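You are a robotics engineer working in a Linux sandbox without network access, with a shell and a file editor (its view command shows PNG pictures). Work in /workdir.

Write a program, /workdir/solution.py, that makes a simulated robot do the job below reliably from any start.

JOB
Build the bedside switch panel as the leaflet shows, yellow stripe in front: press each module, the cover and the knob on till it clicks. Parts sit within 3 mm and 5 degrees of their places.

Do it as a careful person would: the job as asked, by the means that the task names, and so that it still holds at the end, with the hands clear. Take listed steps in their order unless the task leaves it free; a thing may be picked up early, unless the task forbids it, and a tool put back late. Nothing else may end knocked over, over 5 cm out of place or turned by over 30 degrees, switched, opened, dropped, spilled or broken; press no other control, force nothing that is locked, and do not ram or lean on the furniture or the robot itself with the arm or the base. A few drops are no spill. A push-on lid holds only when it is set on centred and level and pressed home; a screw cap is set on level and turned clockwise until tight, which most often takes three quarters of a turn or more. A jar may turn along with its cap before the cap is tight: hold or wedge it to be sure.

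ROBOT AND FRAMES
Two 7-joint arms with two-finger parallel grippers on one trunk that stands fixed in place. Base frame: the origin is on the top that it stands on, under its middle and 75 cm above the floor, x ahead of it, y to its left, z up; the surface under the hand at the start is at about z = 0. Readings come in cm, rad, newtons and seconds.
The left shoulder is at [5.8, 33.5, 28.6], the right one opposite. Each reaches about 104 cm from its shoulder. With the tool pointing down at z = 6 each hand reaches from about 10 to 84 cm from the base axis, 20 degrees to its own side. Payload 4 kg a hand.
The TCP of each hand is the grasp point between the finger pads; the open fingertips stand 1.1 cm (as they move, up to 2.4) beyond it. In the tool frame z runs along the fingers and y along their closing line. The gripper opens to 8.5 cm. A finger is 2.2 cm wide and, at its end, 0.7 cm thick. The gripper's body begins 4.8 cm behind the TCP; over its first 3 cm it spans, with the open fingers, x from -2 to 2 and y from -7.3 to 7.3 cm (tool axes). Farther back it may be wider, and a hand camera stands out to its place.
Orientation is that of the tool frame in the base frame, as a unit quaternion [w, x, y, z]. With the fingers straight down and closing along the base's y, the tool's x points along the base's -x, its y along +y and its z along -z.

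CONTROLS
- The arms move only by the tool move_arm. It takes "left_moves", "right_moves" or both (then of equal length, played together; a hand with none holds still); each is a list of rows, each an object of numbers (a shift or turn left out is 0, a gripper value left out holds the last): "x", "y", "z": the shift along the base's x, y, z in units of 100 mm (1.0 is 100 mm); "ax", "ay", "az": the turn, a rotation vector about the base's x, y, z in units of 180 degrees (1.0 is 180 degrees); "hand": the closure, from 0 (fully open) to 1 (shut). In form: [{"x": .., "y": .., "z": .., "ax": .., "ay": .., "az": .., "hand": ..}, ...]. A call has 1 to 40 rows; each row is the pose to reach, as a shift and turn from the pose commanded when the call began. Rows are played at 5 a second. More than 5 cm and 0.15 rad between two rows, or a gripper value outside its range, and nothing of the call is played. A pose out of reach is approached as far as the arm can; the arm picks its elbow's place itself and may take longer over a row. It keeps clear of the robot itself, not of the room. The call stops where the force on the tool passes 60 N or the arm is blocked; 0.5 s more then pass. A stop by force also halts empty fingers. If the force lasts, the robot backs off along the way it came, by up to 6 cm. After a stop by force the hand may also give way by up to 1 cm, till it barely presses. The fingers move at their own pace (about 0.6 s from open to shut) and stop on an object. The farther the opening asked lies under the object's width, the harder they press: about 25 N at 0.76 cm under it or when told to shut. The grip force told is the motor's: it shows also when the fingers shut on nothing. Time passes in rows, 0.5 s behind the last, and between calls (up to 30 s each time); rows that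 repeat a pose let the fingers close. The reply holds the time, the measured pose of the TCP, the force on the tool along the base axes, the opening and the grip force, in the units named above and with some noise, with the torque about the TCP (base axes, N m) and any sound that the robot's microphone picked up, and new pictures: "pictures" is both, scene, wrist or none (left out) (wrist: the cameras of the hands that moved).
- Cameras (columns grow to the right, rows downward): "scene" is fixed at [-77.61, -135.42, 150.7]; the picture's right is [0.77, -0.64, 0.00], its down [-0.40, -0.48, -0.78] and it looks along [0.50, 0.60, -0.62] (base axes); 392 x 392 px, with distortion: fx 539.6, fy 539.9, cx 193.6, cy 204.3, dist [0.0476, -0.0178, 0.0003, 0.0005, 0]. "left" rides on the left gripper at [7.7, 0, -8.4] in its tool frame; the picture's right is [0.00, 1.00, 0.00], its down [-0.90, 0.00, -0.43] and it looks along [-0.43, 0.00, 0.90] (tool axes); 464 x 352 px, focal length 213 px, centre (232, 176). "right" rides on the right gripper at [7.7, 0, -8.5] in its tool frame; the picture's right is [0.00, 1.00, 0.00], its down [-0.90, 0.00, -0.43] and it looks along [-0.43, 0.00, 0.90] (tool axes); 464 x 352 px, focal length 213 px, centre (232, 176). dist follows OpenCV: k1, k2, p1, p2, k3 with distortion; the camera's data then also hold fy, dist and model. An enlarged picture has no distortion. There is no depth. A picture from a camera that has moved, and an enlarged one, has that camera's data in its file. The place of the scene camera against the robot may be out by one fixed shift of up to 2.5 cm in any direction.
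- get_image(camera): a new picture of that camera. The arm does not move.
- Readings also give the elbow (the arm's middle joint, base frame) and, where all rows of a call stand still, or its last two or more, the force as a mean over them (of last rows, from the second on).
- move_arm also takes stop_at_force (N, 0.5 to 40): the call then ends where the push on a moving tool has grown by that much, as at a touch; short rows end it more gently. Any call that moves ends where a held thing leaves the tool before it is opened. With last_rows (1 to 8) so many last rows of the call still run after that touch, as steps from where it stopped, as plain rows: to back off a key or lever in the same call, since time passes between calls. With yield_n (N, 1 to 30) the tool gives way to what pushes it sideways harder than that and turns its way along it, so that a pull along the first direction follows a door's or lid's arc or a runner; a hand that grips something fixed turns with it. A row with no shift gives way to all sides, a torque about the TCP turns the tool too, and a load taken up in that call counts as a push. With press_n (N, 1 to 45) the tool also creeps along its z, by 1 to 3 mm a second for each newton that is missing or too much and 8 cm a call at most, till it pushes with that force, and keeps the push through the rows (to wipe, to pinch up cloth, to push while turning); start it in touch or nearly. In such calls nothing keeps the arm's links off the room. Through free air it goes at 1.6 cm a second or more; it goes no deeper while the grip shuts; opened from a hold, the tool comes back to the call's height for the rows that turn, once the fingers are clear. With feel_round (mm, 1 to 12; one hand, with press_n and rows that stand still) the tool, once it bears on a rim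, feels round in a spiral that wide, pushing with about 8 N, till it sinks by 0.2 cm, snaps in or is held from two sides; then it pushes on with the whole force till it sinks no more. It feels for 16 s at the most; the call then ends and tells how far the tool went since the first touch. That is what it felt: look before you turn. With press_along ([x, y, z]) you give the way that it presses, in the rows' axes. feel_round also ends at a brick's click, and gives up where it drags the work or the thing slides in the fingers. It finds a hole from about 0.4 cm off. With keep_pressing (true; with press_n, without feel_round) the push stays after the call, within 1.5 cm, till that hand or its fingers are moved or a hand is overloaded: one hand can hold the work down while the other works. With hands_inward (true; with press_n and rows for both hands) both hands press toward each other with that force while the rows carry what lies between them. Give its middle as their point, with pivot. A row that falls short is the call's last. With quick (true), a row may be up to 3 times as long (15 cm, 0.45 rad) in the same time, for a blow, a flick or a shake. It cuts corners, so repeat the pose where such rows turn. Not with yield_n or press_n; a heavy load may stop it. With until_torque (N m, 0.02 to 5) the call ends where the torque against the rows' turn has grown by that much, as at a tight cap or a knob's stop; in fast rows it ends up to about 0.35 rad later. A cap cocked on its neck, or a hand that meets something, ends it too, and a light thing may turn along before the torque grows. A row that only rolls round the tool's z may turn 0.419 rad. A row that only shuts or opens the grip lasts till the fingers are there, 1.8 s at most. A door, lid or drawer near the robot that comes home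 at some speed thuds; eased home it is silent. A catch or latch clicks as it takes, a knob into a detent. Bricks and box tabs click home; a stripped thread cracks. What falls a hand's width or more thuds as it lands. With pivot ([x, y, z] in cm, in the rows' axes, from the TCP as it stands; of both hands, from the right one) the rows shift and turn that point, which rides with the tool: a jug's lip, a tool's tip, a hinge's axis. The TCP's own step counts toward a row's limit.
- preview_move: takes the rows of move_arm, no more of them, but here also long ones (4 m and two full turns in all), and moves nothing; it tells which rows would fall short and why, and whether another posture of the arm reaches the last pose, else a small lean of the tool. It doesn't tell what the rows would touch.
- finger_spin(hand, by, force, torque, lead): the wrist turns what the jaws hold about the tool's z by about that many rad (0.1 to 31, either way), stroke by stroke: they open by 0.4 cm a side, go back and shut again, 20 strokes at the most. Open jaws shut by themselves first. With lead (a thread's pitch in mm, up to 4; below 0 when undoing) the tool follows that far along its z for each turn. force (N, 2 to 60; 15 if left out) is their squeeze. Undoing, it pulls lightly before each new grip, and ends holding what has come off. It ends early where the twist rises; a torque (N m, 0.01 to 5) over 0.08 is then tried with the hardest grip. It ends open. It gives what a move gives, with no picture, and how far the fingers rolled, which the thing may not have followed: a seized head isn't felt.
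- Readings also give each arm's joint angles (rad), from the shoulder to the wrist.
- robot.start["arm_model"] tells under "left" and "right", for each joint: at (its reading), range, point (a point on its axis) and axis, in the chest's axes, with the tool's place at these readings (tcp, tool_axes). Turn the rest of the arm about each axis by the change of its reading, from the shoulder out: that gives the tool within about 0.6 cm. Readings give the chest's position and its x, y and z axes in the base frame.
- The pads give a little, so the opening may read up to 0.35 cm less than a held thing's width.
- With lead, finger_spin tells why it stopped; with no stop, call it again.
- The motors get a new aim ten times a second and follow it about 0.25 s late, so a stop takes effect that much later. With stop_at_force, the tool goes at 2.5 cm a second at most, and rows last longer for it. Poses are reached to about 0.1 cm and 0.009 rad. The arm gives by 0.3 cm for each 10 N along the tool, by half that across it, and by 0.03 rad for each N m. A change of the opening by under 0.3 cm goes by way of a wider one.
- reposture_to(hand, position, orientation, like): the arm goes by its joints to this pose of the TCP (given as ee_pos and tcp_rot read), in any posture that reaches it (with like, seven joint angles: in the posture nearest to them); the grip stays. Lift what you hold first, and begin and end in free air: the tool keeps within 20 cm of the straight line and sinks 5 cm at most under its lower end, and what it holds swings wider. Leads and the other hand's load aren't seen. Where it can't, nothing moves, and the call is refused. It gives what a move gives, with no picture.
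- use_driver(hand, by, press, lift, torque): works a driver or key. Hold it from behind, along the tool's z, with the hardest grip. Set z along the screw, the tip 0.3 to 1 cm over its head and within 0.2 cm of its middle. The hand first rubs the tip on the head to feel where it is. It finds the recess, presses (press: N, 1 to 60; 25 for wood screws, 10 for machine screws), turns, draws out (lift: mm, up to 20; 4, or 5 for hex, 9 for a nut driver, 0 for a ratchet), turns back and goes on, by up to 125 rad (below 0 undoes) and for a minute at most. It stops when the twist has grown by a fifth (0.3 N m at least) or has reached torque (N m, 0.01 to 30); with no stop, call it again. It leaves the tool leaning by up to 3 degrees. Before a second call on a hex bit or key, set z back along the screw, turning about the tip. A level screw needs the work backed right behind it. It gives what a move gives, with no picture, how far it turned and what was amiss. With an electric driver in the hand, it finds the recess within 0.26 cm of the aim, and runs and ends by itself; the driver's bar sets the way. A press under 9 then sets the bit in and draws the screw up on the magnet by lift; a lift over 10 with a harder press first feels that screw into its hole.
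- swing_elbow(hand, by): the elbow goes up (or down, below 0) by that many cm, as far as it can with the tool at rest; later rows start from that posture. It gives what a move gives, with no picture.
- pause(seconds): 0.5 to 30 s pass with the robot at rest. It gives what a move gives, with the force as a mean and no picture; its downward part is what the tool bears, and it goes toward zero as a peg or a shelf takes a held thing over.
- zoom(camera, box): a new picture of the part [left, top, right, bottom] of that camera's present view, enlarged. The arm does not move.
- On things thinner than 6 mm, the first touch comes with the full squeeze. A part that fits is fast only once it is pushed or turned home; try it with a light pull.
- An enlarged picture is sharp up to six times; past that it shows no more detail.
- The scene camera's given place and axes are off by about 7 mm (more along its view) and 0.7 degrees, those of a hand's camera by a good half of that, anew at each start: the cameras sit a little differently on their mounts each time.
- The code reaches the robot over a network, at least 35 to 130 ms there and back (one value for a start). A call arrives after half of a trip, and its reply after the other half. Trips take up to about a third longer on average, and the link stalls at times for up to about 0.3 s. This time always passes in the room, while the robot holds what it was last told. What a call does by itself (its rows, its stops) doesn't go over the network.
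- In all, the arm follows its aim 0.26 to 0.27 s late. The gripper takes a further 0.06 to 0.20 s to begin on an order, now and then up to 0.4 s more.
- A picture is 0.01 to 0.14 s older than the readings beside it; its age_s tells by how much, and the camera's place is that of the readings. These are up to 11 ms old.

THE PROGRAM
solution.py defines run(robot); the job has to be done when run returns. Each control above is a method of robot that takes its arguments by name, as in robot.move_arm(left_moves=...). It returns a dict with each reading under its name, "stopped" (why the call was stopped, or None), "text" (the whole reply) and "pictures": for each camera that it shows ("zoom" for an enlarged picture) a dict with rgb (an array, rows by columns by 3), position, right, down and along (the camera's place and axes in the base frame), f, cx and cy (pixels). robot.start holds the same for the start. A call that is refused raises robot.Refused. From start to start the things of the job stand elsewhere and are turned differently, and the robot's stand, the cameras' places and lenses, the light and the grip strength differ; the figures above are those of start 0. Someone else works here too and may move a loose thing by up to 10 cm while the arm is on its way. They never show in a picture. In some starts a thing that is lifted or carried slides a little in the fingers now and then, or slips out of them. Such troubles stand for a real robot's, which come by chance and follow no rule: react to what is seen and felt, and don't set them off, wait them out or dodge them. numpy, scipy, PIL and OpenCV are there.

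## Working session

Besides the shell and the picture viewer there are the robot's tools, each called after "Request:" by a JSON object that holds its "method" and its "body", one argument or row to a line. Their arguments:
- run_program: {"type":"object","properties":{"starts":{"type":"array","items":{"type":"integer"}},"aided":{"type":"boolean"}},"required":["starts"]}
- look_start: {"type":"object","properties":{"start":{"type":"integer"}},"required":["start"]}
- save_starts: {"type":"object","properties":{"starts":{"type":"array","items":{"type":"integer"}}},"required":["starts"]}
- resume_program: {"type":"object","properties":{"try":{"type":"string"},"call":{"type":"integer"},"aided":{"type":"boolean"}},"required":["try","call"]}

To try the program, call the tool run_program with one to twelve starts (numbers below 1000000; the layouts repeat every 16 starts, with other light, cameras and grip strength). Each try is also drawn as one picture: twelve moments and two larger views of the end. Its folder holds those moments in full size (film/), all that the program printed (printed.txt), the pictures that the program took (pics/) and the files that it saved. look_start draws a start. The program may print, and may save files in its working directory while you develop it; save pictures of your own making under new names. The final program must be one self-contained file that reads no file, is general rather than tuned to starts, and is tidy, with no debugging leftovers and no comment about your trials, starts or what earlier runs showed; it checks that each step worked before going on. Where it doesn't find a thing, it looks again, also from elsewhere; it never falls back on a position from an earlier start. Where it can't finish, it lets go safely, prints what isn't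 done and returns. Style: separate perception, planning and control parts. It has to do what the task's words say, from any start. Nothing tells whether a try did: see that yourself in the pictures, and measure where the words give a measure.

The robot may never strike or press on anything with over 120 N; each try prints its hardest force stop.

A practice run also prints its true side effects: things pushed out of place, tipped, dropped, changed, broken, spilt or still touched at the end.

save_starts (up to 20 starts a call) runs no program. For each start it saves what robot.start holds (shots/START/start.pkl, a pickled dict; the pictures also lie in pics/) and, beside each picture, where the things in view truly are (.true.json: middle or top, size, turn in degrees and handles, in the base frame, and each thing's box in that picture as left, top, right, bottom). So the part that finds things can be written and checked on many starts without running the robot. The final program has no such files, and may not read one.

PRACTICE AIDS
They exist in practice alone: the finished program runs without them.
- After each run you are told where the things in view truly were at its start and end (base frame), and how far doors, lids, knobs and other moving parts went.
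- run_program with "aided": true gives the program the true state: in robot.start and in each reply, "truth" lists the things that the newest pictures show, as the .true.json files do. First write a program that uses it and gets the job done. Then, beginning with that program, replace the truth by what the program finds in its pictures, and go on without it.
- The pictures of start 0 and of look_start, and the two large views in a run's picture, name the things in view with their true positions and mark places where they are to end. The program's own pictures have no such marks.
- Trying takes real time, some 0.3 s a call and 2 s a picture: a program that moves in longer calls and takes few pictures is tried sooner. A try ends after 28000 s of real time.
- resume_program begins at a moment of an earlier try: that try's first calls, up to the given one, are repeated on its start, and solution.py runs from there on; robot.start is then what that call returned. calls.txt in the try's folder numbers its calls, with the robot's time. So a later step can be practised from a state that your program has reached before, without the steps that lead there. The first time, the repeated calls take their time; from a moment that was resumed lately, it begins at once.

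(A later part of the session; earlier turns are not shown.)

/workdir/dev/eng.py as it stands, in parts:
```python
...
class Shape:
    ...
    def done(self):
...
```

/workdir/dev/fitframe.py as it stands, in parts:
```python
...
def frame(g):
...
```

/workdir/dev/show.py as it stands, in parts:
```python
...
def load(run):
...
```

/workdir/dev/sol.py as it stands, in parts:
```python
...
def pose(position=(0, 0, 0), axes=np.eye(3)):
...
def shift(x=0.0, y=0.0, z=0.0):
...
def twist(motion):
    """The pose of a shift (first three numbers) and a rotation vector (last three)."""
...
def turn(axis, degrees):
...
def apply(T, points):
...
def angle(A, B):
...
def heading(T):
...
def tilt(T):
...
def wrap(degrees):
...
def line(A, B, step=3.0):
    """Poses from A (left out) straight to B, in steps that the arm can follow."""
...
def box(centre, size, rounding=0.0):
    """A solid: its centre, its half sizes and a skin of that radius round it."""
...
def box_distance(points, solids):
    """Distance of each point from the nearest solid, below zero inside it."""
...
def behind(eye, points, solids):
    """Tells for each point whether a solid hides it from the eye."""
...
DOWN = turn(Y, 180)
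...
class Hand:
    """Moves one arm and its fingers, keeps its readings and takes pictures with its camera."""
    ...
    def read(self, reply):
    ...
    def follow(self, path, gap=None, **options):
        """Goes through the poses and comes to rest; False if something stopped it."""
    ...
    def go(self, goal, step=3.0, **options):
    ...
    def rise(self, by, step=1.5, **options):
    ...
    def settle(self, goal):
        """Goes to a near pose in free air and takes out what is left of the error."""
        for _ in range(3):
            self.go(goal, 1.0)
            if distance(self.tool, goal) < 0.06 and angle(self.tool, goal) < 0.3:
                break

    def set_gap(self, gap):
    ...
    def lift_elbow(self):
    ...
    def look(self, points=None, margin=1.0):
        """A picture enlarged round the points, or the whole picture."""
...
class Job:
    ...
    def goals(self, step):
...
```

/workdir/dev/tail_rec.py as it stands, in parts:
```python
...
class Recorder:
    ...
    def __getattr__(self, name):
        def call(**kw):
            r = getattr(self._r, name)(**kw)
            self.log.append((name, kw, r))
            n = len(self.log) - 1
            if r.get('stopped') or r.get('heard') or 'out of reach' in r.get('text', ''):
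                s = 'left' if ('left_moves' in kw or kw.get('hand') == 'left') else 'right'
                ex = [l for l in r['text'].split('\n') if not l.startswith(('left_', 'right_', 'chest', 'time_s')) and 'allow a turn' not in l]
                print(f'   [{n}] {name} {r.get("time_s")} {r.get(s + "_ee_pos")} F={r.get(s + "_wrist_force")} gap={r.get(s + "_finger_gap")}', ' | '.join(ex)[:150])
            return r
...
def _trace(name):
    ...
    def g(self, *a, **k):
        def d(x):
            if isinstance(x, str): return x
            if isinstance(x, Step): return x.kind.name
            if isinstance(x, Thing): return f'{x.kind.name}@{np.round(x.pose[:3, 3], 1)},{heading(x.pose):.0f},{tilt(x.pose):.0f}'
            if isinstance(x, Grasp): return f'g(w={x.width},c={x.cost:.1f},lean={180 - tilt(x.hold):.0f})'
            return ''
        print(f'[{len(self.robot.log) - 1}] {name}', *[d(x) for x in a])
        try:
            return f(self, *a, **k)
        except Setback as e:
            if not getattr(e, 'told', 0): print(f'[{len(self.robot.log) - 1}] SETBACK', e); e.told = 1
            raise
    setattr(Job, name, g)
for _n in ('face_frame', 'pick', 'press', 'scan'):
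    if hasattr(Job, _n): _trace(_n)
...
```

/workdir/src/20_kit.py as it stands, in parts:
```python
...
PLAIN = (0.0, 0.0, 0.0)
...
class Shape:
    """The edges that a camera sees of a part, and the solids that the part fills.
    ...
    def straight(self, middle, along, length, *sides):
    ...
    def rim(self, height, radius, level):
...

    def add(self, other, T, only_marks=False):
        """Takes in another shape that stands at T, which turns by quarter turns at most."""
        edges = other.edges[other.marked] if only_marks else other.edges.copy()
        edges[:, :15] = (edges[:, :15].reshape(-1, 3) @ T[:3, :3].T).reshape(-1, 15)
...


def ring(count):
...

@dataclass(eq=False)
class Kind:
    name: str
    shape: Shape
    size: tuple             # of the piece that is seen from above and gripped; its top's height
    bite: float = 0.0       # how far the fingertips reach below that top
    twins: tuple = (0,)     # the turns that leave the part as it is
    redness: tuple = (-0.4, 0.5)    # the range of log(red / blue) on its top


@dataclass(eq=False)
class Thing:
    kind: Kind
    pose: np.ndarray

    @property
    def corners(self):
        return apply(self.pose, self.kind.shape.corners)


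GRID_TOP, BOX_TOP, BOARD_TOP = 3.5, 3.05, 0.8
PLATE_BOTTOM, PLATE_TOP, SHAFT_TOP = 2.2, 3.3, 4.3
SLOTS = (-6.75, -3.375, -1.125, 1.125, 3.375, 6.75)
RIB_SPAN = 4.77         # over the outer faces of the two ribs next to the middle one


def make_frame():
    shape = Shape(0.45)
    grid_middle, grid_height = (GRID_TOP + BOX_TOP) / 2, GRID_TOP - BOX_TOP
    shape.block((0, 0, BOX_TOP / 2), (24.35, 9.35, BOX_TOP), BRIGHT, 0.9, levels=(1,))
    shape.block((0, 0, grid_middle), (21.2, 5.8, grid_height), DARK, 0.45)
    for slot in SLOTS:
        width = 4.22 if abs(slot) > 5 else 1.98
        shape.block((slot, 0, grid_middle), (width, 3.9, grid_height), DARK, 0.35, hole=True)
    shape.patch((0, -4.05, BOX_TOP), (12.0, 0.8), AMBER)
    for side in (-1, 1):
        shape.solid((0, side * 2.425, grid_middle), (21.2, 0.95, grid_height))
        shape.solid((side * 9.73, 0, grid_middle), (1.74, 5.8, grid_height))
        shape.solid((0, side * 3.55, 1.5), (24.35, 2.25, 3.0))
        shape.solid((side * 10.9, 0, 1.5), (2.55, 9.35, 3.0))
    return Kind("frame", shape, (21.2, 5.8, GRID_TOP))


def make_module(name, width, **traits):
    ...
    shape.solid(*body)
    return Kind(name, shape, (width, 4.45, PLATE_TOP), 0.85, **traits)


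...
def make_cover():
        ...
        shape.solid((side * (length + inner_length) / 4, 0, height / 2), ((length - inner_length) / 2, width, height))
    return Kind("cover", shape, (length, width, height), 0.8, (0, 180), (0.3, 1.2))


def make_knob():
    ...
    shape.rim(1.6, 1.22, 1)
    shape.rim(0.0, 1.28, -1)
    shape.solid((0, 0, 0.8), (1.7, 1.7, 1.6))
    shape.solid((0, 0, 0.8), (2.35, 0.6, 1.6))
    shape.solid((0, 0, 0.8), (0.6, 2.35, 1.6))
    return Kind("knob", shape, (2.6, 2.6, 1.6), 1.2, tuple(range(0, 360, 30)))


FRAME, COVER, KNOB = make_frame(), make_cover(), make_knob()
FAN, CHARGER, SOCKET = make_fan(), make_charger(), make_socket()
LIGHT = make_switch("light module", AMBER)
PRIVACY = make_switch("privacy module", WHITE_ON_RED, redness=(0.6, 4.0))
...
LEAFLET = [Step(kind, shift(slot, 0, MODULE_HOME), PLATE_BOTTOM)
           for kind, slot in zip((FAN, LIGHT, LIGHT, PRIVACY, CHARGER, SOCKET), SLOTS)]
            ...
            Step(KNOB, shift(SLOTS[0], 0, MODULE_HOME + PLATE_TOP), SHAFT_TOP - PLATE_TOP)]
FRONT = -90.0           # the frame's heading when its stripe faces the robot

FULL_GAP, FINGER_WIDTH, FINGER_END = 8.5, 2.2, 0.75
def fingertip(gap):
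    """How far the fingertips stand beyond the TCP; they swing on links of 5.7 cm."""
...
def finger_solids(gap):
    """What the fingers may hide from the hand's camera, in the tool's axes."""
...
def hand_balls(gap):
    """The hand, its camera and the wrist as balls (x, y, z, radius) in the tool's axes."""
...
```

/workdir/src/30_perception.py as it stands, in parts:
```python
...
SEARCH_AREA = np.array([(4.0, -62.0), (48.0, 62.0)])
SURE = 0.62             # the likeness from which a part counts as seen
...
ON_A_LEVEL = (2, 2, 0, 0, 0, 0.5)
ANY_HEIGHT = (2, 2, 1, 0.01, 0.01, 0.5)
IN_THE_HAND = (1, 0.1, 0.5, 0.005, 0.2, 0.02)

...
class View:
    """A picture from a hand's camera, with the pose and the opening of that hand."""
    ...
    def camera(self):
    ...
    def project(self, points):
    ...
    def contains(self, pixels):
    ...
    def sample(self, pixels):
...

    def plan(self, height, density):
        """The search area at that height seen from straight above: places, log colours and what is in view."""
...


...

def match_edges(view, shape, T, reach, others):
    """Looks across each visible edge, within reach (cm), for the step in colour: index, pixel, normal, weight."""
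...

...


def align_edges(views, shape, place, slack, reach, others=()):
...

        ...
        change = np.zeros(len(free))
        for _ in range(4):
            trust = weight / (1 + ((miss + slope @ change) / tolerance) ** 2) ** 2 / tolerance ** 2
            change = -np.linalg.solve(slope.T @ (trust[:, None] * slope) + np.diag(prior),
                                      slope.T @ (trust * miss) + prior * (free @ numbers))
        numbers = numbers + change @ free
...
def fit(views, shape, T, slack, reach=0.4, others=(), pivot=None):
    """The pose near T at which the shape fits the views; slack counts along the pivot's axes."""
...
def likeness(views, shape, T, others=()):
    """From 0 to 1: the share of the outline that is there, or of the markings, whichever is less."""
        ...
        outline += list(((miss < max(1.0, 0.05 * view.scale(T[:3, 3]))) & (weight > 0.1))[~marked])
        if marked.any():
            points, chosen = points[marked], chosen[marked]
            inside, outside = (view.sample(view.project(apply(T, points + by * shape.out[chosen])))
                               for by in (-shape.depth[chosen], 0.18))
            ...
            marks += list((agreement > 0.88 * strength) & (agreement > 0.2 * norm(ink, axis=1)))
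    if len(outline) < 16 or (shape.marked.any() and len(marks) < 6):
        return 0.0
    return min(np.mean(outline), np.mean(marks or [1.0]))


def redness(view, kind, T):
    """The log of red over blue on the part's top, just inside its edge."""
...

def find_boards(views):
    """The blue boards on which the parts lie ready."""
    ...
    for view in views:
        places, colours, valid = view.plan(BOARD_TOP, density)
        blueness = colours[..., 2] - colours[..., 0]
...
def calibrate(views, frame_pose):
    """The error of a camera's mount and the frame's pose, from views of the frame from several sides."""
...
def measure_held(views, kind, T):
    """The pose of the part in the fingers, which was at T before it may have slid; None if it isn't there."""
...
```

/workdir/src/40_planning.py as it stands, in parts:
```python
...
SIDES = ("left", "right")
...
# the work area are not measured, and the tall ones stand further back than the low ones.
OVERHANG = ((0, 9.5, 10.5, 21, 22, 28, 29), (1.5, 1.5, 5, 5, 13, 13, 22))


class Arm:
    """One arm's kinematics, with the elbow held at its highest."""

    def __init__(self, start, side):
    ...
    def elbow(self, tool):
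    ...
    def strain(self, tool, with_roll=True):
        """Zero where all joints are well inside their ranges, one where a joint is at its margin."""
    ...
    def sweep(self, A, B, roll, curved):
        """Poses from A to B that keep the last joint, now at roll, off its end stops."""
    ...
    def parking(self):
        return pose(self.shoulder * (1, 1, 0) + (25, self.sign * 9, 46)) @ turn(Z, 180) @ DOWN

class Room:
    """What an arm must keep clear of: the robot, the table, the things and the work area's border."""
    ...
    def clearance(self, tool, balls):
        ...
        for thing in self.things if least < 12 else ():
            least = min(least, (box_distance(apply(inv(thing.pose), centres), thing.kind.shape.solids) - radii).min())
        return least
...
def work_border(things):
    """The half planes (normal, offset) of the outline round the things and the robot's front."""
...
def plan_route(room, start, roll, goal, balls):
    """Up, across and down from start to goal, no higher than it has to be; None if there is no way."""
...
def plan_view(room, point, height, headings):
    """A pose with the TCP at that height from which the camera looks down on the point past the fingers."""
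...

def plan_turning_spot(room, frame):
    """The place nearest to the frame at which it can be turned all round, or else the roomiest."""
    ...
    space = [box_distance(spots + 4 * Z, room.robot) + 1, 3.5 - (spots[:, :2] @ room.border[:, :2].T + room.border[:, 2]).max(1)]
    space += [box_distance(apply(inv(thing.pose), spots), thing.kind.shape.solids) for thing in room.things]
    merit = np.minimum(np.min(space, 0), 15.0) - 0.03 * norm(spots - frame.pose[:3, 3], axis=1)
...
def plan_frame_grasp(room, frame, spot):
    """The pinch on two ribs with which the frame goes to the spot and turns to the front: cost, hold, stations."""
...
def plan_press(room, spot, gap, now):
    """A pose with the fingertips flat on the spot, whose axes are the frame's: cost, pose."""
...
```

View /workdir/runs/009_start0/film.png

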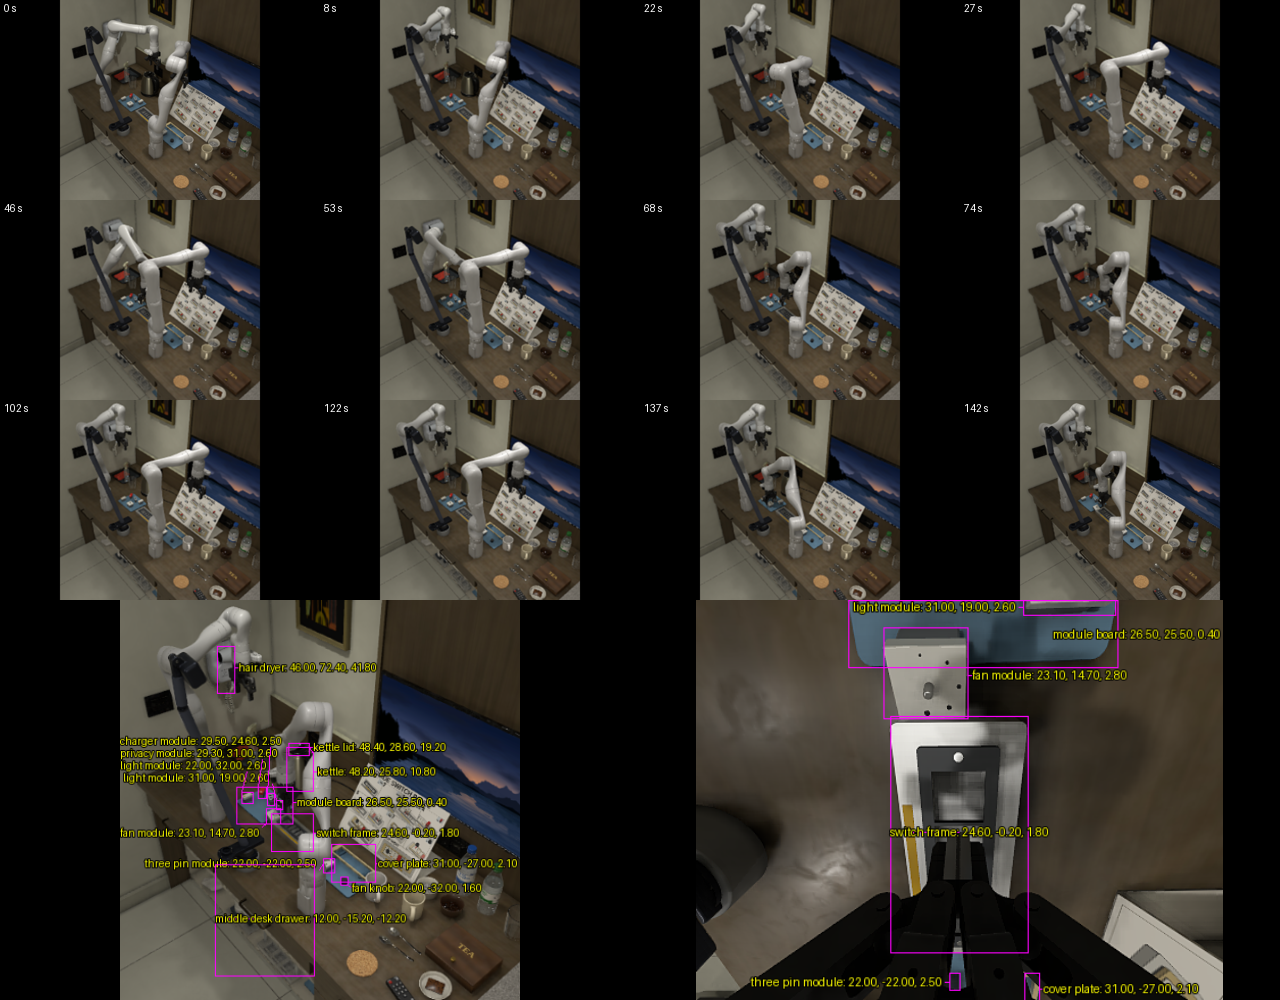

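```bash
cd /workdir/src
python3 - <<'E'
p='20_kit.py'; s=open(p).read()
s=s.replace("""    bite: float = 0.0       # how far the fingertips reach below that top
""","""    thickness: float = 0.0  # of that piece
""")
s=s.replace("(width, 4.45, PLATE_TOP), 0.85, **traits)","(width, 4.45, PLATE_TOP), PLATE_TOP - PLATE_BOTTOM, **traits)")
s=s.replace("(length, width, height), 0.8, (0, 180)","(length, width, height), height, (0, 180)")
s=s.replace("(2.6, 2.6, 1.6), 1.2, tuple","(2.6, 2.6, 1.6), 1.6, tuple")
s=s.replace("(21.2, 5.8, GRID_TOP))","(21.2, 5.8, GRID_TOP), grid_height)")
s=s.replace("""    shape.rim(0.0, 1.28, -1)
""","""    shape.rim(0.0, 1.28, -1)
    for out in ring(24):
        shape.straight(1.28 * out + 0.8 * Z, Z, 1.1, apply(turn(Z, -7.5), out), apply(turn(Z, 7.5), out), out, PLAIN)
""")
s=s.replace("""    def add(self, other""","""    def showing(self, eye):
        \"\"\"Indices of the edge points that stand out against what is behind them, seen from the eye.\"\"\"
        first, second = (((eye - self.points) * normal).sum(1) > 0 for normal in self.faces)
        chosen = np.flatnonzero(first != second)
        return chosen[~behind(eye, self.points[chosen], self.solids)]

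    def add(self, other""")
s=s.replace("""        return apply(self.pose, self.kind.shape.corners)
""","""        return apply(self.pose, self.kind.shape.corners)

    @property
    def centre(self):
        return apply(self.pose, self.kind.size[2] / 2 * Z)

    def distance(self, points):
        return box_distance(apply(inv(self.pose), points), self.kind.shape.solids)
""")
open(p,'w').write(s)

p='30_perception.py'; s=open(p).read()
a=s.index("    def plan(self, height, density):"); b=s.index("def match_edges")
s=s[:a]+'''    def from_above(self, height, density, area=SEARCH_AREA):
        """An area at that height redrawn as a plan: its places, their log colours and which are in view."""
        xs, ys = (np.arange(low, high, 1 / density) for low, high in area.T)
        places = np.dstack(np.broadcast_arrays(xs[None, :], ys[:, None], height))
        pixels = self.project(places)
        return places, np.log(self.sample(pixels) + 10), self.contains(pixels)

    def unhidden(self, points, things):
        """Tells for each point whether it is in the picture, and not behind a finger or one of the things."""
        clear = self.contains(self.project(points))
        for solids, T in [(finger_solids(self.gap), self.tool)] + [(t.kind.shape.solids, t.pose) for t in things]:
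            clear &= ~behind(apply(inv(T), self.camera[:3, 3]), apply(inv(T), points), solids)
        return clear


# ---- fitting a shape to the edges in pictures ----------------------------------------

def visible_edges(view, shape, T, others):
    chosen = shape.showing(apply(inv(T), view.camera[:3, 3]))
    return chosen[view.unhidden(apply(T, shape.points[chosen]), others)]


'''+s[b:]
s=s.replace('''    if len(outline) < 16 or (shape.marked.any() and len(marks) < 6):
        return 0.0
    return min(np.mean(outline), np.mean(marks or [1.0]))
''','''    if len(outline) < 16:
        return 0.0
    return min(np.mean(outline), np.mean(marks) if len(marks) > 5 else 1.0)
''')
s=s.replace('''        if marked.any():
            points, chosen = points[marked], chosen[marked]
''','''        sight = view.camera[:3, 3] - T[:3, 3]
        if marked.any() and sight @ T[:3, 2] > 0.45 * norm(sight):
            points, chosen = points[marked], chosen[marked]
''')
a=s.index("def redness("); b=s.index("def find_boards")
s=s[:a]+'''def right_colour(views, kind, T, others=()):
    """Tells whether the faces of the part's main piece have its colour, just inside their edges."""
    shape, colours = kind.shape, []
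    main = (shape.points[:, 2] > kind.size[2] - kind.thickness - 0.01) & ~shape.marked
    for view in views:
        eye = apply(inv(T), view.camera[:3, 3])
        for face, other_face in (shape.faces, shape.faces[::-1]):
            probes, sight = shape.points - 0.25 * other_face, eye - shape.points
            probes = probes[main & ((sight * face).sum(1) > 0.4 * norm(sight, axis=1))]
            probes = apply(T, probes[~behind(eye, probes, shape.solids)])
            probes = probes[view.unhidden(probes, others)]
            colours += list(view.sample(view.project(probes)) + 10) if len(probes) else []
    redness = [math.log(red / blue) for red, _, blue in colours]
    return not redness or kind.redness[0] < np.median(redness) < kind.redness[1]


# ---- finding parts -------------------------------------------------------------------

class EdgeMap:
    """How strongly edges of each direction show in a view, redrawn as a plan at some height."""

    BINS = 12

    def __init__(self, view, height, density, known=()):
        self.eye, self.height, self.density = view.camera[:3, 3], height, density
        places, _, valid = view.from_above(height, 1)
        seen = places[valid][:, :2] if valid.any() else SEARCH_AREA
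        self.origin = seen.min(0) - 1
        _, colours, valid = view.from_above(height, 3 * density, np.array([self.origin, seen.max(0) + 1]))
        colours = cv2.GaussianBlur(colours, (0, 0), 1.2)
        gx, gy = (cv2.Sobel(colours, cv2.CV_32F, *order, scale=3 / 8) for order in ((1, 0), (0, 1)))
        even, odd, power = (field.sum(2) for field in (gx * gx - gy * gy, 2 * gx * gy, gx * gx + gy * gy))
        gain = cv2.erode(valid.astype(np.uint8), np.ones((7, 7))) / (power + 0.16 ** 2)
        doubled = 2 * math.pi * np.arange(self.BINS) / self.BINS
        maps = [np.maximum(-even * math.cos(a) - odd * math.sin(a), 0) * gain for a in doubled]
        self.maps = np.array([cv2.dilate(m * m, np.ones((3, 3)))[::3, ::3] for m in maps], np.float32)
        for thing in known:
            shape = thing.kind.shape
            self.erase(*self.trace(shape, thing.pose, visible_edges(view, shape, thing.pose, known)))
        self.maps = np.array([np.maximum(m, 0.7 * cv2.dilate(m, np.ones((3, 3)))) for m in self.maps])

    def cells(self, points):
        rays = points - self.eye
        return (self.eye[:2] + rays[..., :2] * (self.height - self.eye[2]) / rays[..., 2:] - self.origin) * self.density

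    def bins(self, directions):
        return np.rint(np.arctan2(directions[:, 1], directions[:, 0]) / math.pi * self.BINS).astype(int) % self.BINS

    def trace(self, shape, T, chosen):
        cells = self.cells(apply(T, shape.points[chosen]))
        return cells, self.bins(self.cells(apply(T, shape.points[chosen] + 0.01 * shape.along[chosen])) - cells)

    def index(self, cells, bins):
        columns, rows = np.moveaxis(np.clip(np.rint(cells).astype(int), 0, np.array(self.maps.shape[:0:-1]) - 1), -1, 0)
        return bins % self.BINS, rows, columns

    def erase(self, cells, bins):
        for dx, dy, dbin in itertools.product((-1, 0, 1), (-1, 0, 1), range(-2, 3)):
            self.maps[self.index(cells + (dx, dy), bins + dbin)] *= 0.5

    def support(self, shape, T, offsets):
        """How well the shape's edges are borne out at T, shifted by each of the offsets."""
        chosen = shape.showing(apply(inv(T), self.eye))
        cells = self.cells(apply(T, shape.points[chosen]) + offsets[:, None])
        return self.maps[self.index(cells, self.trace(shape, T, chosen)[1])].mean(1)

    def peaks(self, points, along, yaws, count):
        """The best places and yaws for a flat figure of edge points: score, place, yaw."""
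        pad = math.ceil(norm(points[:, :2], axis=1).max() * self.density) + 1
        maps, (_, rows, columns) = np.pad(self.maps, ((0, 0), (pad, pad), (pad, pad))), self.maps.shape
        scores = np.zeros((len(yaws), rows, columns), np.float32)
        for score, yaw in zip(scores, yaws):
            cells = np.rint(apply(turn(Z, yaw), points)[:, :2] * self.density).astype(int) + pad
            for (column, row), k in zip(cells, self.bins(apply(turn(Z, yaw), along))):
                score += maps[k, row:row + rows, column:column + columns]
        best = scores.max(0) / len(points)
        tops = np.argwhere((best >= cv2.dilate(best, np.ones((5, 5)))) & (best > 0.15))
        tops = sorted(tops, key=lambda top: -best[tuple(top)])[:count]
        return [(best[row, column], np.r_[self.origin + np.array([column, row]) / self.density, self.height],
                 yaws[scores[:, row, column].argmax()]) for row, column in tops]


def search_steps(kind):
    """Cells to the centimetre and the step in yaw that suit a part's size."""
    return (3, 3.0) if kind.size[0] > 10 else (6, 10.0)


def look_alikes(kind):
    """The turns that leave the part's outline as it is, but not its markings."""
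    return [yaw for yaw in ((0, 90, 180, 270) if abs(kind.size[0] - kind.size[1]) < 0.2 else (0, 180))
            if yaw == 0 or kind.shape.marked.any() and yaw not in kind.twins]


def find_upright(view, kind, level_at):
    """The upright parts of a kind in the view, the clearest first; level_at tells what they stand on."""
    shape, top, (density, yaw_step) = kind.shape, kind.size[2], search_steps(kind)
    chosen = shape.showing(1e3 * Z)
    chosen = chosen[abs(shape.points[chosen, 2] - top) < 0.5]
    edges, found = EdgeMap(view, BOARD_TOP + top, density), []
    for _, place, yaw in edges.peaks(shape.points[chosen], shape.along[chosen], np.arange(0, 360 / len(kind.twins), yaw_step), 8):
        ray = edges.eye - place
        place = place + (level_at(kind, place) - BOARD_TOP) * ray / ray[2] - top * Z
        for extra in look_alikes(kind):
            T = fit([view], shape, pose(place) @ turn(Z, yaw + extra), ON_A_LEVEL)
            if view.contains(view.project(T[:3, 3])) and right_colour([view], kind, T):
                found.append((likeness([view], shape, T), Thing(kind, T)))
    kept = []
    for score, thing in sorted(found, key=lambda pair: -pair[0]):
        if score > SURE and all(distance(thing.pose, other.pose) > 1.8 for other in kept):
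            kept.append(thing)
    return kept


def tumbles(kind):
    """Tilts of a part about 20 degrees apart; with yaws they cover the ways it can lie."""
    for degrees in range(0, 61 if kind is COVER else 181, 20):
        count = 1 if kind is KNOB else max(1, round(9 * math.sin(math.radians(degrees)) / 2) * 2)
        for way in np.arange(count) * 180 / count:
            yield turn(X, degrees) @ turn(Z, way) @ shift(z=-kind.size[2] / 2)


def find_fallen(views, kind, known):
    """A part that lies in any way among the known things, from views from several places: likeness, thing."""
    shape, (density, yaw_step) = kind.shape, search_steps(kind)
    maps, guesses = [EdgeMap(view, 2.5, density, known) for view in views], []
    for lie in tumbles(kind):
        chosen = shape.showing(apply(inv(lie), 1e3 * Z))
        chosen = chosen[~shape.marked[chosen] & (abs(shape.along[chosen] @ lie[2, :3]) < 0.9)]
        figure = apply(lie, shape.points[chosen]), shape.along[chosen] @ lie[:3, :3].T
        for _, place, yaw in maps[0].peaks(*figure, np.arange(0, 360, yaw_step), 4):
            ray = maps[0].eye - place
            T = pose(place) @ twist(np.r_[0, 0, 0, np.cross(Z, ray / norm(ray))]) @ turn(Z, yaw) @ lie
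            lifts = np.arange(-0.3, 6.5, 0.2) - Thing(kind, T).corners[:, 2].min()
            offsets = lifts[:, None] * ray / ray[2]
            support = np.mean([edges.support(shape, T, offsets) for edges in maps], 0)
            guesses.append((support.max(), pose(offsets[support.argmax()]) @ T))

    def free(T):
        return all(other.distance(apply(T, shape.points)).min() > -0.6 for other in known)

    best, middle = (0.0, None), shift(z=kind.size[2] / 2)
    guesses = [T for _, T in sorted(guesses, key=lambda guess: -guess[0]) if free(T) and right_colour(views, kind, T, known)]
    for T in guesses[:24]:
        for reach in (0.5, 0.3):
            T = fit(views, shape, T, ANY_WAY, reach, known, T @ middle)
        for extra in look_alikes(kind) if free(T) else ():
            score = likeness(views, shape, T @ turn(Z, extra), known)
            if score > best[0]:
                best = (score, Thing(kind, T @ turn(Z, extra)))
    return best


'''+s[b:]
s=s.replace("view.plan(BOARD_TOP, density)","view.from_above(BOARD_TOP, density)")
s=s.replace("ANY_HEIGHT = (2, 2, 1, 0.01, 0.01, 0.5)","ANY_HEIGHT = (2, 2, 1, 0.01, 0.01, 0.5)\nANY_WAY = (1, 1, 1, 0.3, 0.3, 0.3)")
open(p,'w').write(s)

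p='40_planning.py'; s=open(p).read()
a=s.index("@dataclass(eq=False)\nclass Grasp"); b=s.index("def plan_turning_spot")
s=s[:a]+'''@dataclass(eq=False)
class Grasp:
    hold: np.ndarray        # the tool's pose in the part's axes
    width: float
    cost: float

    @property
    def opening(self):
        return min(FULL_GAP, self.width + 1.0)


def grasps_of(kind):
    """The ways to grip a part on two opposite sides, coming from any side of the fingers' closing line."""
    length, width, top = kind.size
    pieces = [(top - kind.thickness / 2, length, width, 0.0)]
    if kind.thickness < top:
        pieces.append((0.9, *(2 * kind.shape.solids[1, 3:5]), 2.0))
    yaws = kind.twins if kind is KNOB else (0, 180) if kind is COVER else (0, 90, 180, 270)
    leans = [0, 180] + [side * degrees for degrees in (12, 22, 32, 45, 58, 75, 90, 105, 122, 135, 150) for side in (-1, 1)]
    for (height, length, width, cost), yaw, lean in itertools.product(pieces, yaws, leans):
        across = kind is not KNOB and yaw % 180 != 0
        span = length if across else width
        # A narrow module is best held a little to its right, as the one on its left is in place by then.
        asides = (0.3, 0.0, -0.3) if length < FINGER_WIDTH and not across else (0.0,)
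        for (rank, aside), beyond in itertools.product(enumerate(asides), (0.3, -0.05)):
            hold = shift(aside, 0, height) @ turn(Z, yaw) @ turn(Y, lean) @ DOWN @ shift(z=beyond - fingertip(span))
            if not cost or box_distance(apply(hold, hand_balls(span + 0.2)[:, :3]), kind.shape.solids).min() > 0:
                yield Grasp(hold, span, cost + 1.5 * across + 0.5 * rank + 1.0 * (beyond < 0))


def load_balls(kind, hold):
    """A held part as balls in the tool's axes."""
    corners = apply(inv(hold), kind.shape.corners)
    return np.c_[corners, np.zeros(len(corners))]


def release_height(room, tool, grasp):
    """How far above that pose the fingers have to let go, so as to touch nothing."""
    balls = np.vstack([hand_balls(grasp.width), hand_balls(grasp.opening)])
    return next((z for z in np.arange(0, 2, 0.1) if room.clearance(shift(z=z) @ tool, balls) > 0.1), 2.0)


def lean_cost(tool):
    lean = 180 - tilt(tool)
    return lean / 14 if lean < 62 else math.inf


def plan_grasp(room, thing, goals, play, now):
    """The cheapest grasp of a thing that can bring it to within play above one of the goals: cost, grasp, goal."""
    best = (math.inf, None, None)
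    options = [(grasp.cost + (lean_cost(thing.pose @ grasp.hold) + lean_cost(goals[0] @ grasp.hold)) / 2, grasp)
               for grasp in grasps_of(thing.kind)]
    for cost, grasp in sorted(options, key=lambda option: option[0]):
        if cost >= best[0]:
            break
        tool, balls = thing.pose @ grasp.hold, hand_balls(grasp.opening)
        clearance = room.clearance(tool, balls)
        if clearance < 0.08:
            continue
        cost += room.cost(tool, balls) + room.cost(tool @ BACK_OFF, balls) / 2
        cost += 6 * max(0.0, 0.5 - clearance) + angle(now, tool) / 400
        for goal in goals:
            total = cost + angle(thing.pose, goal) / 200
            if total < best[0]:
                total += room.cost(shift(z=play) @ goal @ grasp.hold, balls, 0.1)
            if total < best[0]:
                height = release_height(room, goal @ grasp.hold, grasp)
                total += height + room.arm.strain(shift(z=height) @ goal @ grasp.hold)
                if total < best[0] and height <= play and room.arm.strain(shift(z=height) @ goal @ grasp.hold) <= 1:
                    best = (total, grasp, goal)
    return best


def plan_rests(room, boards, kind, lie):
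    """Poses in which a part, tilted by lie, can be laid on a free place of a board."""
    radius, spots = norm(kind.size[:2]) / 2, []
    for board in boards:
        xs, ys = (np.arange(3.0 - size / 2, size / 2 - 2.9, 1.0) for size in board.kind.size[:2])
        spots += list(apply(board.pose, list(itertools.product(xs, ys, (BOARD_TOP,)))))
    spots = np.array(spots)
    space = np.min([thing.distance(spots + 2 * Z) for thing in room.things if thing not in boards], 0)
    merit = np.minimum(space, radius + 5) - 0.05 * abs(spots[:, 1]) - 0.05 * abs(spots[:, 0] - 26)
    chosen = []
    for k in np.argsort(-merit):
        if len(chosen) < 3 and space[k] > radius + 0.3 and all(norm(spots[k] - spot) > 5 for spot in chosen):
            chosen.append(spots[k])
    lie = lie @ shift(z=-kind.size[2] / 2)
    lie = shift(z=-apply(lie, kind.shape.corners)[:, 2].min()) @ lie
    return [pose(spot) @ turn(Z, yaw) @ lie for spot in chosen for yaw in range(0, 360, 45)]


'''+s[b:]
s=s.replace("least = min(least, (box_distance(apply(inv(thing.pose), centres), thing.kind.shape.solids) - radii).min())","least = min(least, (thing.distance(centres) - radii).min())")
s=s.replace("space += [box_distance(apply(inv(thing.pose), spots), thing.kind.shape.solids) for thing in room.things]","space += [thing.distance(spots) for thing in room.things]")
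s=s.replace("(25, self.sign * 9, 46)","(35, self.sign * 7, 44)")
s=s.replace("OVERHANG = (","OVERHANG = (",1).replace("\n\nclass Arm:","BACK_OFF = shift(z=-7.0)     # from a grasp to where the hand takes a last look\n\n\nclass Arm:",1)
open(p,'w').write(s)

p='50_control.py'; s=open(p).read()
s=s.replace('''        for _ in range(3):
            self.go(goal, 1.0)
            if distance(self.tool, goal) < 0.06 and angle(self.tool, goal) < 0.3:
''','''        for _ in range(4):
            self.go(goal, 1.0)
            if norm((self.tool - goal)[:2, 3]) < 0.06 and angle(self.tool, goal) < 0.3:
''')
open(p,'w').write(s)
E
cat > 60_job.py <<'E'
# ======================================================================================
# The job
# ======================================================================================

HOVER = 6.3             # a carried part's bottom then clears everything on the panel
VIEW_HEIGHT = 28.0
RAIL_TOP = 1.6
TILE = np.array([(-8.5, -11.5, 0), (8.5, 11.5, 0)])


class Setback(Exception):
    """Something went wrong; it can be tried again after a new look."""


@dataclass(eq=False)
class Load:
    side: str
    kind: Kind
    grasp: Grasp
    hold: np.ndarray        # the tool's pose in the part's axes, as last seen


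class Job:
    def __init__(self, robot):
        self.robot = robot
        self.hands = {side: Hand(robot, side) for side in SIDES}
        self.arms = {side: Arm(robot.start, side) for side in SIDES}
        self.border = np.array([(1.0, 0, -60), (0, 1.0, -60), (0, -1.0, -60)])
        self.frame, self.boards, self.loose, self.done = None, [], [], []
        self.load = None
        self.lost_at = None     # near where the part in work was last known

    @property
    def clicks(self):
        return sum(hand.clicks for hand in self.hands.values())

    # ---- moving about ----------------------------------------------------------------

    def room(self, side, *without):
        things = self.boards + self.loose + ([self.frame] if self.frame else [])
        other = self.arms[SIDES[side == "left"]]
        return Room(self.arms[side], other, self.border, [thing for thing in things if thing not in without])

    def move(self, side, goal, gap=None):
        hand, arm = self.hands[side], self.arms[side]
        balls = hand_balls(max(hand.gap, gap or 0))
        if self.load and self.load.side == side:
            balls, gap = np.vstack([balls, load_balls(self.load.kind, self.load.hold)]), None
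        path = plan_route(self.room(side), hand.tool, hand.roll, goal, balls)
        if path is None:
            raise Setback(f"the {side} arm has no clear way")
        arrived = hand.follow(path, gap) and distance(hand.tool, goal) < 1.0
        self.check_load()
        if not arrived:
            raise Setback(f"the {side} arm was stopped on its way")
        if norm(hand.elbow - arm.elbow(hand.tool)) > 12:
            hand.lift_elbow()

    def park(self, side):
        if distance(self.hands[side].tool, self.arms[side].parking()) > 2:
            self.move(side, self.arms[side].parking(), FULL_GAP)

    def travel(self, side, goal, gap=None):
        self.park(SIDES[side == "left"])
        self.move(side, goal, gap)

    def check_load(self):
        if self.load and self.hands[self.load.side].gap < self.load.grasp.width - 0.6:
            load, self.load = self.load, None
            self.lost_at = (self.lost_at + 2 * self.hands[load.side].tool[:3, 3]) / 3
            raise Setback(f"the {load.kind.name} slipped out of the fingers")

    # ---- looking ---------------------------------------------------------------------

    def level_at(self, kind, place):
        if any(board.distance([np.r_[place[:2], BOARD_TOP / 2]])[0] < 0 for board in self.boards):
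            return RAIL_TOP if kind is COVER else BOARD_TOP
        return 0.0

    def look_down(self, point, height=VIEW_HEIGHT, headings=(180, 135, 225, 90, 270), sides=SIDES):
        """Brings the camera of the handier arm over the point and gives that hand."""
        options = {side: plan_view(self.room(side), point, height, headings) for side in sides}
        side = min(options, key=lambda side: options[side][0] + norm(self.hands[side].tool[:2, 3] - point[:2]) / 20)
        self.travel(side, options[side][1], FULL_GAP)
        return self.hands[side]

    def survey(self):
        """Finds the boards, the frame and the parts, and takes the cameras' mounting errors out."""
        for hand in self.hands.values():
            if hand.tool[2, 3] < 33:
                hand.rise(34 - hand.tool[2, 3], 3.0)
        for side in SIDES:
            self.park(side)
        views = [self.look_down(np.array([26.0, y]), 31.0, sides=[side]).look() for side, y in (("right", -12), ("left", 12))]
        self.boards = find_boards(views)
        frames = [frame for view in views for frame in find_upright(view, FRAME, self.level_at)]
        if not frames:
            raise Setback("the frame is not in sight")
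        self.frame = frames[0]
        self.border = work_border(self.boards + [self.frame])
        for side in SIDES:
            views = [self.look_down(self.frame.centre, 17.0, (yaw, yaw + 25, yaw - 25), [side]).look(self.frame.corners)
                     for yaw in (90, 180, 270)]
            self.hands[side].correction, self.frame.pose = calibrate(views, self.frame.pose)
        for board in sorted(self.boards, key=lambda board: board.centre[1]):
            self.scan(board.centre)

    def missing(self, kind):
        needed = sum(step.kind is kind for step in LEAFLET[len(self.done):])
        return needed - sum(thing.kind is kind for thing in self.loose)

    def scan(self, point):
        """Renews what is known of the upright loose parts round a point."""
        view = self.look_down(point).look(np.r_[point[:2], 3.0] + TILE, 1.5)
        self.loose = [thing for thing in self.loose if not view.contains(view.project(thing.corners)).all()]
        for kind in dict.fromkeys(step.kind for step in LEAFLET[len(self.done):]):
            for thing in find_upright(view, kind, self.level_at):
                if self.frame.distance([thing.centre])[0] > 0.5 and box_distance(apply(inv(self.frame.pose), [thing.centre]), FRAME_SPACE)[0] > 0:
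                    self.loose = [old for old in self.loose if distance(old.pose, thing.pose) > 1.8] + [thing]
        return view

    def search(self, kind):
        """Looks for a part, in any way it may lie, first where it was last known and then everywhere."""
        places = [np.array([x, y, 0.0]) for x in (18, 31) for y in range(-45, 46, 15)]
        if self.lost_at is not None:
            places = [self.lost_at] + sorted(places, key=lambda place: norm(place - self.lost_at))
        for place in places:
            views = [self.scan(place)]
            if self.missing(kind) <= 0:
                return
            views += [self.look_down(place + offset).look(np.r_[place[:2], 3.0] + TILE, 1.5)
                      for offset in ((5, 11, 0), (5, -11, 0))]
            score, thing = find_fallen(views, kind, self.loose + [self.frame])
            if score > 0.55:
                self.loose.append(thing)
                return
        raise Setback(f"the {kind.name} is nowhere to be seen")

    def remeasure(self, hand, thing, slack, reach=0.6):
        """Renews a loose part's pose from close by and tells how far it is from where it was thought to be."""
        view, others = hand.look(thing.corners), [other for other in self.loose + [self.frame] if other is not thing]
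        T = fit([view], thing.kind.shape, thing.pose, slack, reach, others)
        if likeness([view], thing.kind.shape, T, others) < 0.5:
            raise Setback(f"the {thing.kind.name} is no longer where it was")
        moved, thing.pose = abs(apply(T, thing.kind.shape.corners) - thing.corners).max(), T
        return moved

    # ---- the frame -------------------------------------------------------------------

    def face_frame(self):
        for _ in range(4):
            if abs(wrap(heading(self.frame.pose) - FRONT)) < 8 and self.frame.pose[0, 3] > 18:
                return
            spot = plan_turning_spot(self.room("left", self.frame), self.frame)
            options = {side: plan_frame_grasp(self.room(side, self.frame), self.frame, spot) for side in SIDES}
            side = min(options, key=lambda side: options[side][0])
            hand, (_, hold, stations) = self.hands[side], options[side]
            self.travel(side, self.frame.pose @ hold @ BACK_OFF, RIB_SPAN + 1.1)
            self.frame.pose = fit([hand.look(self.frame.corners)], FRAME.shape, self.frame.pose, ON_A_LEVEL)
            hand.go(shift(z=2) @ self.frame.pose @ hold)
            hand.go(self.frame.pose @ hold, 0.3, stop_at_force=6)
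            hand.set_gap(0)
            lifted = [shift(z=1.0) @ T @ hold for T in stations]
            (hand.go(lifted[0], 0.3) and hand.go(lifted[1], 1.0)
             and hand.follow(self.arms[side].sweep(lifted[1], lifted[2], hand.roll, False))
             and hand.go(stations[2] @ hold, 0.3))
            hand.set_gap(RIB_SPAN + 1.1)
            self.frame.pose = shift(*(hand.tool @ inv(hold))[:2, 3]) @ turn(Z, heading(hand.tool @ inv(hold)))
            hand.rise(7)
            self.frame.pose = fit([hand.look(self.frame.corners)], FRAME.shape, self.frame.pose, ON_A_LEVEL, 1.0)

    # ---- one step of the leaflet -----------------------------------------------------

    def best_grasp(self, things, goals, play):
        options = [(math.inf, None, None, None, None)]
        for thing, side in itertools.product(things, SIDES if goals else ()):
            cost, grasp, goal = plan_grasp(self.room(side, thing), thing, goals, play, self.hands[side].tool)
            options.append((cost + norm(self.arms[side].shoulder - thing.centre) / 100, side, thing, grasp, goal))
        return min(options, key=lambda option: option[0])

    def rests(self, thing, lie):
        return plan_rests(self.room("left", thing), self.boards, thing.kind, lie)

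    def choose(self, step):
        """Which arm takes which part how, and to where: to its home, or first to a handier rest."""
        things = [thing for thing in self.loose if thing.kind is step.kind]
        homes = [self.frame.pose @ step.home @ turn(Z, twin) for twin in step.kind.twins]
        cost, *choice = self.best_grasp([t for t in things if tilt(t.pose) < 40], homes, step.entry - 0.7)
        if cost < 12:
            return *choice, True
        for lies in ([np.eye(4)], [turn(axis, degrees) for axis in (X, Y) for degrees in (-90, 90)]):
            cost, *choice = min((self.best_grasp([thing], self.rests(thing, lie), 0.3) for thing in things for lie in lies),
                                key=lambda option: option[0])
            if cost < 15:
                return *choice, False
        raise Setback(f"no way was found to grip the {step.kind.name}")

    def pick(self, side, thing, grasp):
        hand, upright = self.hands[side], tilt(thing.pose) < 3
        self.travel(side, thing.pose @ grasp.hold @ BACK_OFF, grasp.opening)
        self.loose.remove(thing)
        self.lost_at = thing.centre
        self.remeasure(hand, thing, ANY_HEIGHT if upright else ANY_WAY)
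        hand.go(thing.pose @ grasp.hold @ shift(z=-2.5))
        if not hand.go(thing.pose @ grasp.hold, 0.3, stop_at_force=5):
            raise Setback(f"the fingers met something at the {thing.kind.name}")
        if self.remeasure(hand, thing, ON_A_LEVEL if upright else ANY_WAY) > 0.45:
            raise Setback(f"the {thing.kind.name} has moved")
        hand.set_gap(0)
        if abs(hand.gap - grasp.width) > 0.4:
            hand.set_gap(grasp.opening)
            raise Setback(f"the {thing.kind.name} was not gripped")
        self.load = Load(side, thing.kind, grasp, grasp.hold)

    def look_at_load(self, target):
        """Renews how the part sits in the fingers; gives the views, which also show the target."""
        hand, kind = self.hands[self.load.side], self.load.kind
        held = Thing(kind, hand.tool @ inv(self.load.hold))
        views = [hand.look(), hand.look(np.vstack([held.corners, Thing(kind, target).corners]))]
        held.pose = measure_held(views, kind, held.pose)
        if held.pose is None:
            raise Setback(f"the {kind.name} is not seen in the fingers")
        self.load.hold = inv(held.pose) @ hand.tool
        return views, held

    def let_go(self):
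        load, self.load = self.load, None
        hand = self.hands[load.side]
        self.lost_at = Thing(load.kind, hand.tool @ inv(load.hold)).centre
        hand.set_gap(load.grasp.opening)
        hand.go(hand.tool @ BACK_OFF, 1.5)

    def set_down(self, rest):
        hand = self.hands[self.load.side]
        self.travel(self.load.side, shift(z=2.5) @ rest @ self.load.hold)
        self.look_at_load(rest)
        hand.go(shift(z=1.0) @ rest @ self.load.hold, 1.0)
        hand.go(shift(z=-0.3) @ rest @ self.load.hold, 0.12, stop_at_force=3)
        self.let_go()

    def align(self, step, home):
        """Brings the held part over its home; gives the tool's pose with the part at home."""
        hand, up = self.hands[self.load.side], shift(z=HOVER - step.home[2, 3])
        self.travel(self.load.side, up @ self.frame.pose @ home @ self.load.hold)
        for _ in range(5):
            views, held = self.look_at_load(self.frame.pose @ home)
            self.frame.pose = fit(views, self.frame.kind.shape, self.frame.pose, ON_A_LEVEL, others=[held])
            if likeness(views, self.frame.kind.shape, self.frame.pose, [held]) < 0.5:
                raise Setback("the frame is no longer where it was")
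            tool = self.frame.pose @ home @ self.load.hold
            if distance(up @ tool, hand.tool) < 0.5 and angle(tool, hand.tool) < 3:
                return tool
            hand.go(up @ tool, 1.0)
            self.check_load()
        raise Setback(f"the {step.kind.name} could not be lined up")

    def insert(self, step, tool):
        hand = self.hands[self.load.side]
        release = release_height(self.room(self.load.side), tool, self.load.grasp)
        hand.settle(shift(z=step.entry + 0.4) @ tool)
        self.check_load()
        hand.go(shift(z=max(release, step.entry - 0.9)) @ tool, 0.12, stop_at_force=9)
        if hand.tool[2, 3] - tool[2, 3] > step.entry - 0.4:
            raise Setback(f"the {step.kind.name} does not go in")
        hand.go(shift(z=release or -0.6) @ tool, 0.12, stop_at_force=17)
        self.let_go()

    def press(self, step):
        for x in (-9.9, 9.9) if step.kind is COVER else (0.0,):
            spot, gap = self.frame.pose @ step.home @ shift(x, 0, step.kind.size[2]), 2.0 if step.kind is FAN else 0.0
            options = {side: plan_press(self.room(side), spot, gap, self.hands[side].tool) for side in SIDES}
            side = min(options, key=lambda side: options[side][0] + distance(self.hands[side].tool, spot) / 60)
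            hand, tool = self.hands[side], options[side][1]
            self.travel(side, shift(z=step.entry + 1.5) @ tool, gap)
            hand.go(shift(z=-1.0) @ tool, 0.15, stop_at_force=24)
            hand.rise(5)

    def recover(self):
        if self.load:
            raise RuntimeError("setback with a load")
        for hand in self.hands.values():
            if hand.tool[2, 3] < 10:
                hand.go(hand.tool @ BACK_OFF, 1.5)

    def mount(self, step):
        self.lost_at = None
        for _ in range(8):
            try:
                if not any(thing.kind is step.kind for thing in self.loose) or self.lost_at is not None:
                    self.search(step.kind)
                side, thing, grasp, goal, to_home = self.choose(step)
                home = inv(self.frame.pose) @ goal
                self.pick(side, thing, grasp)
                if not to_home:
                    self.set_down(goal)
                    continue
                clicks = self.clicks
                self.insert(step, self.align(step, home))
                if clicks == self.clicks:
                    self.press(step)
                panel = Shape(1).add(self.frame.kind.shape, np.eye(4)).add(step.kind.shape, step.home, only_marks=True)
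                self.frame.kind = Kind("panel", panel, FRAME.size, FRAME.thickness)
                self.done.append(step)
                return
            except Setback as setback:
                self.recover()
        raise RuntimeError("gave up")

    def run(self):
        self.survey()
        self.face_frame()
        for step in LEAFLET:
            self.mount(step)
        for side in SIDES:
            self.park(side)


def run(robot):
    Job(robot).run()
E
python3 - <<'E'
p='/workdir/src/20_kit.py'; s=open(p).read()
s=s.replace("FRONT = -90.0 ","FRAME_SPACE = box((0, 0, 4), (24.35, 9.35, 8))[None]\nFRONT = -90.0 ")
open(p,'w').write(s)
p='/workdir/dev/tail_rec.py'; s=open(p).read()
s=s.replace("""or 'out of reach' in r.get('text', ''):""","""or ('out of reach' in r.get('text', '') and name != 'swing_elbow'):""")
s=s.replace("for _n in ('face_frame', 'pick', 'press', 'scan'):","for _n in ('pick', 'press', 'search', 'set_down', 'choose', 'align', 'insert', 'recover'):")
s=s.replace("""        print(f'[{len(self.robot.log) - 1}] {name}', *[d(x) for x in a])""","""        if name not in ('choose', 'align', 'insert'): print(f'[{len(self.robot.log) - 1}] {name}', *[d(x) for x in a])""")
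s=s.replace("lean={180 - tilt(x.hold):.0f})'","lean={180 - tilt(x.hold):.0f})'\n            if isinstance(x, Kind): return x.name")
open(p,'w').write(s)
E
cd /workdir; python3 dev/build.py dev/tail_rec.py; export OMP_NUM_THREADS=1
cat > dev/t_find.py <<'E'
import sys; sys.path.insert(0,'dev')
from sol import *
import time, show
np.set_printoptions(precision=2,suppress=True,linewidth=170)
log=show.load(9)
def view(n):
    name,kw,r=log[n]; s=kw['camera']
    k=n
    while s+'_ee_pos' not in log[k][2]: k-=1
    q=log[k][2]; w,x,y,z=q[s+'_tcp_rot']
    return View(r['pictures']['zoom'],pose(q[s+'_ee_pos'],Rotation.from_quat((x,y,z,w)).as_matrix()),q[s+'_finger_gap'],np.eye(4))
B=find_boards([view(9),view(13)])
for b in B: print(b.pose[:3,3],heading(b.pose),b.kind.size)
lv=lambda kind,p: (1.6 if kind is COVER else .8) if abs(p[1])>15 else 0
for n in (9,13):
    t=time.time(); print([(f.pose[:3,3],heading(f.pose),likeness([view(n)],FRAME.shape,f.pose)) for f in find_upright(view(n),FRAME,lv)],time.time()-t)
for n in (32,35):
  for k in (FAN,LIGHT,PRIVACY,CHARGER,SOCKET,COVER,KNOB):
    t=time.time(); print(n,k.name,[(f.pose[:3,3],round(heading(f.pose)),round(likeness([view(n)],k.shape,f.pose),2)) for f in find_upright(view(n),k,lv)],round(time.time()-t,2))
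t=time.time(); print([len(list(grasps_of(k))) for k in (FAN,LIGHT,COVER,KNOB)],time.time()-t,[len(list(tumbles(k))) for k in (FAN,COVER,KNOB)])
E
python3 dev/t_find.py
```

```text
[ 26.83 -26.5    0.  ] 90.0 (23.666664123535156, 16.999998092651367, 0.8)
[26.83 25.67  0.  ] 90.0 (20.666667938232422, 17.666667938232422, 0.8)
[] 3.1527562141418457
[(array([24.85,  0.04,  0.  ]), -91.49359202478489, np.float64(0.8825214899713467)), (array([24.91,  2.27,  0.  ]), -91.48398016224019, np.float64(0.670487106017192)), (array([24.79, -2.2 ,  0.  ]), -91.4861961459983, np.float64(0.66189111747851))] 1.6363203525543213
32 fan module [] 0.75
32 light module [] 0.39
32 privacy module [] 0.35
32 charger module [] 0.25
32 three pin module [(array([ 21.76, -22.02,   0.8 ]), -90, np.float64(0.82))] 0.72
32 cover [(array([ 30.8 , -27.01,   1.6 ]), 90, np.float64(0.75))] 0.34
32 knob [(array([ 21.8 , -32.05,   0.8 ]), 4, np.float64(0.93))] 0.55
35 fan module [(array([22.38, 22.2 ,  0.8 ]), -90, np.float64(0.85))] 0.79
35 light module [(array([22.44, 32.15,  0.8 ]), -90, np.float64(0.65))] 0.51
35 privacy module [(array([29.69, 31.13,  0.8 ]), -52, np.float64(0.75))] 0.38
35 charger module [] 0.24
35 three pin module [] 0.77
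35 cover [] 0.26
35 knob [] 0.49
[280, 568, 96, 576] 0.4624931812286377 [54, 19, 10]
```

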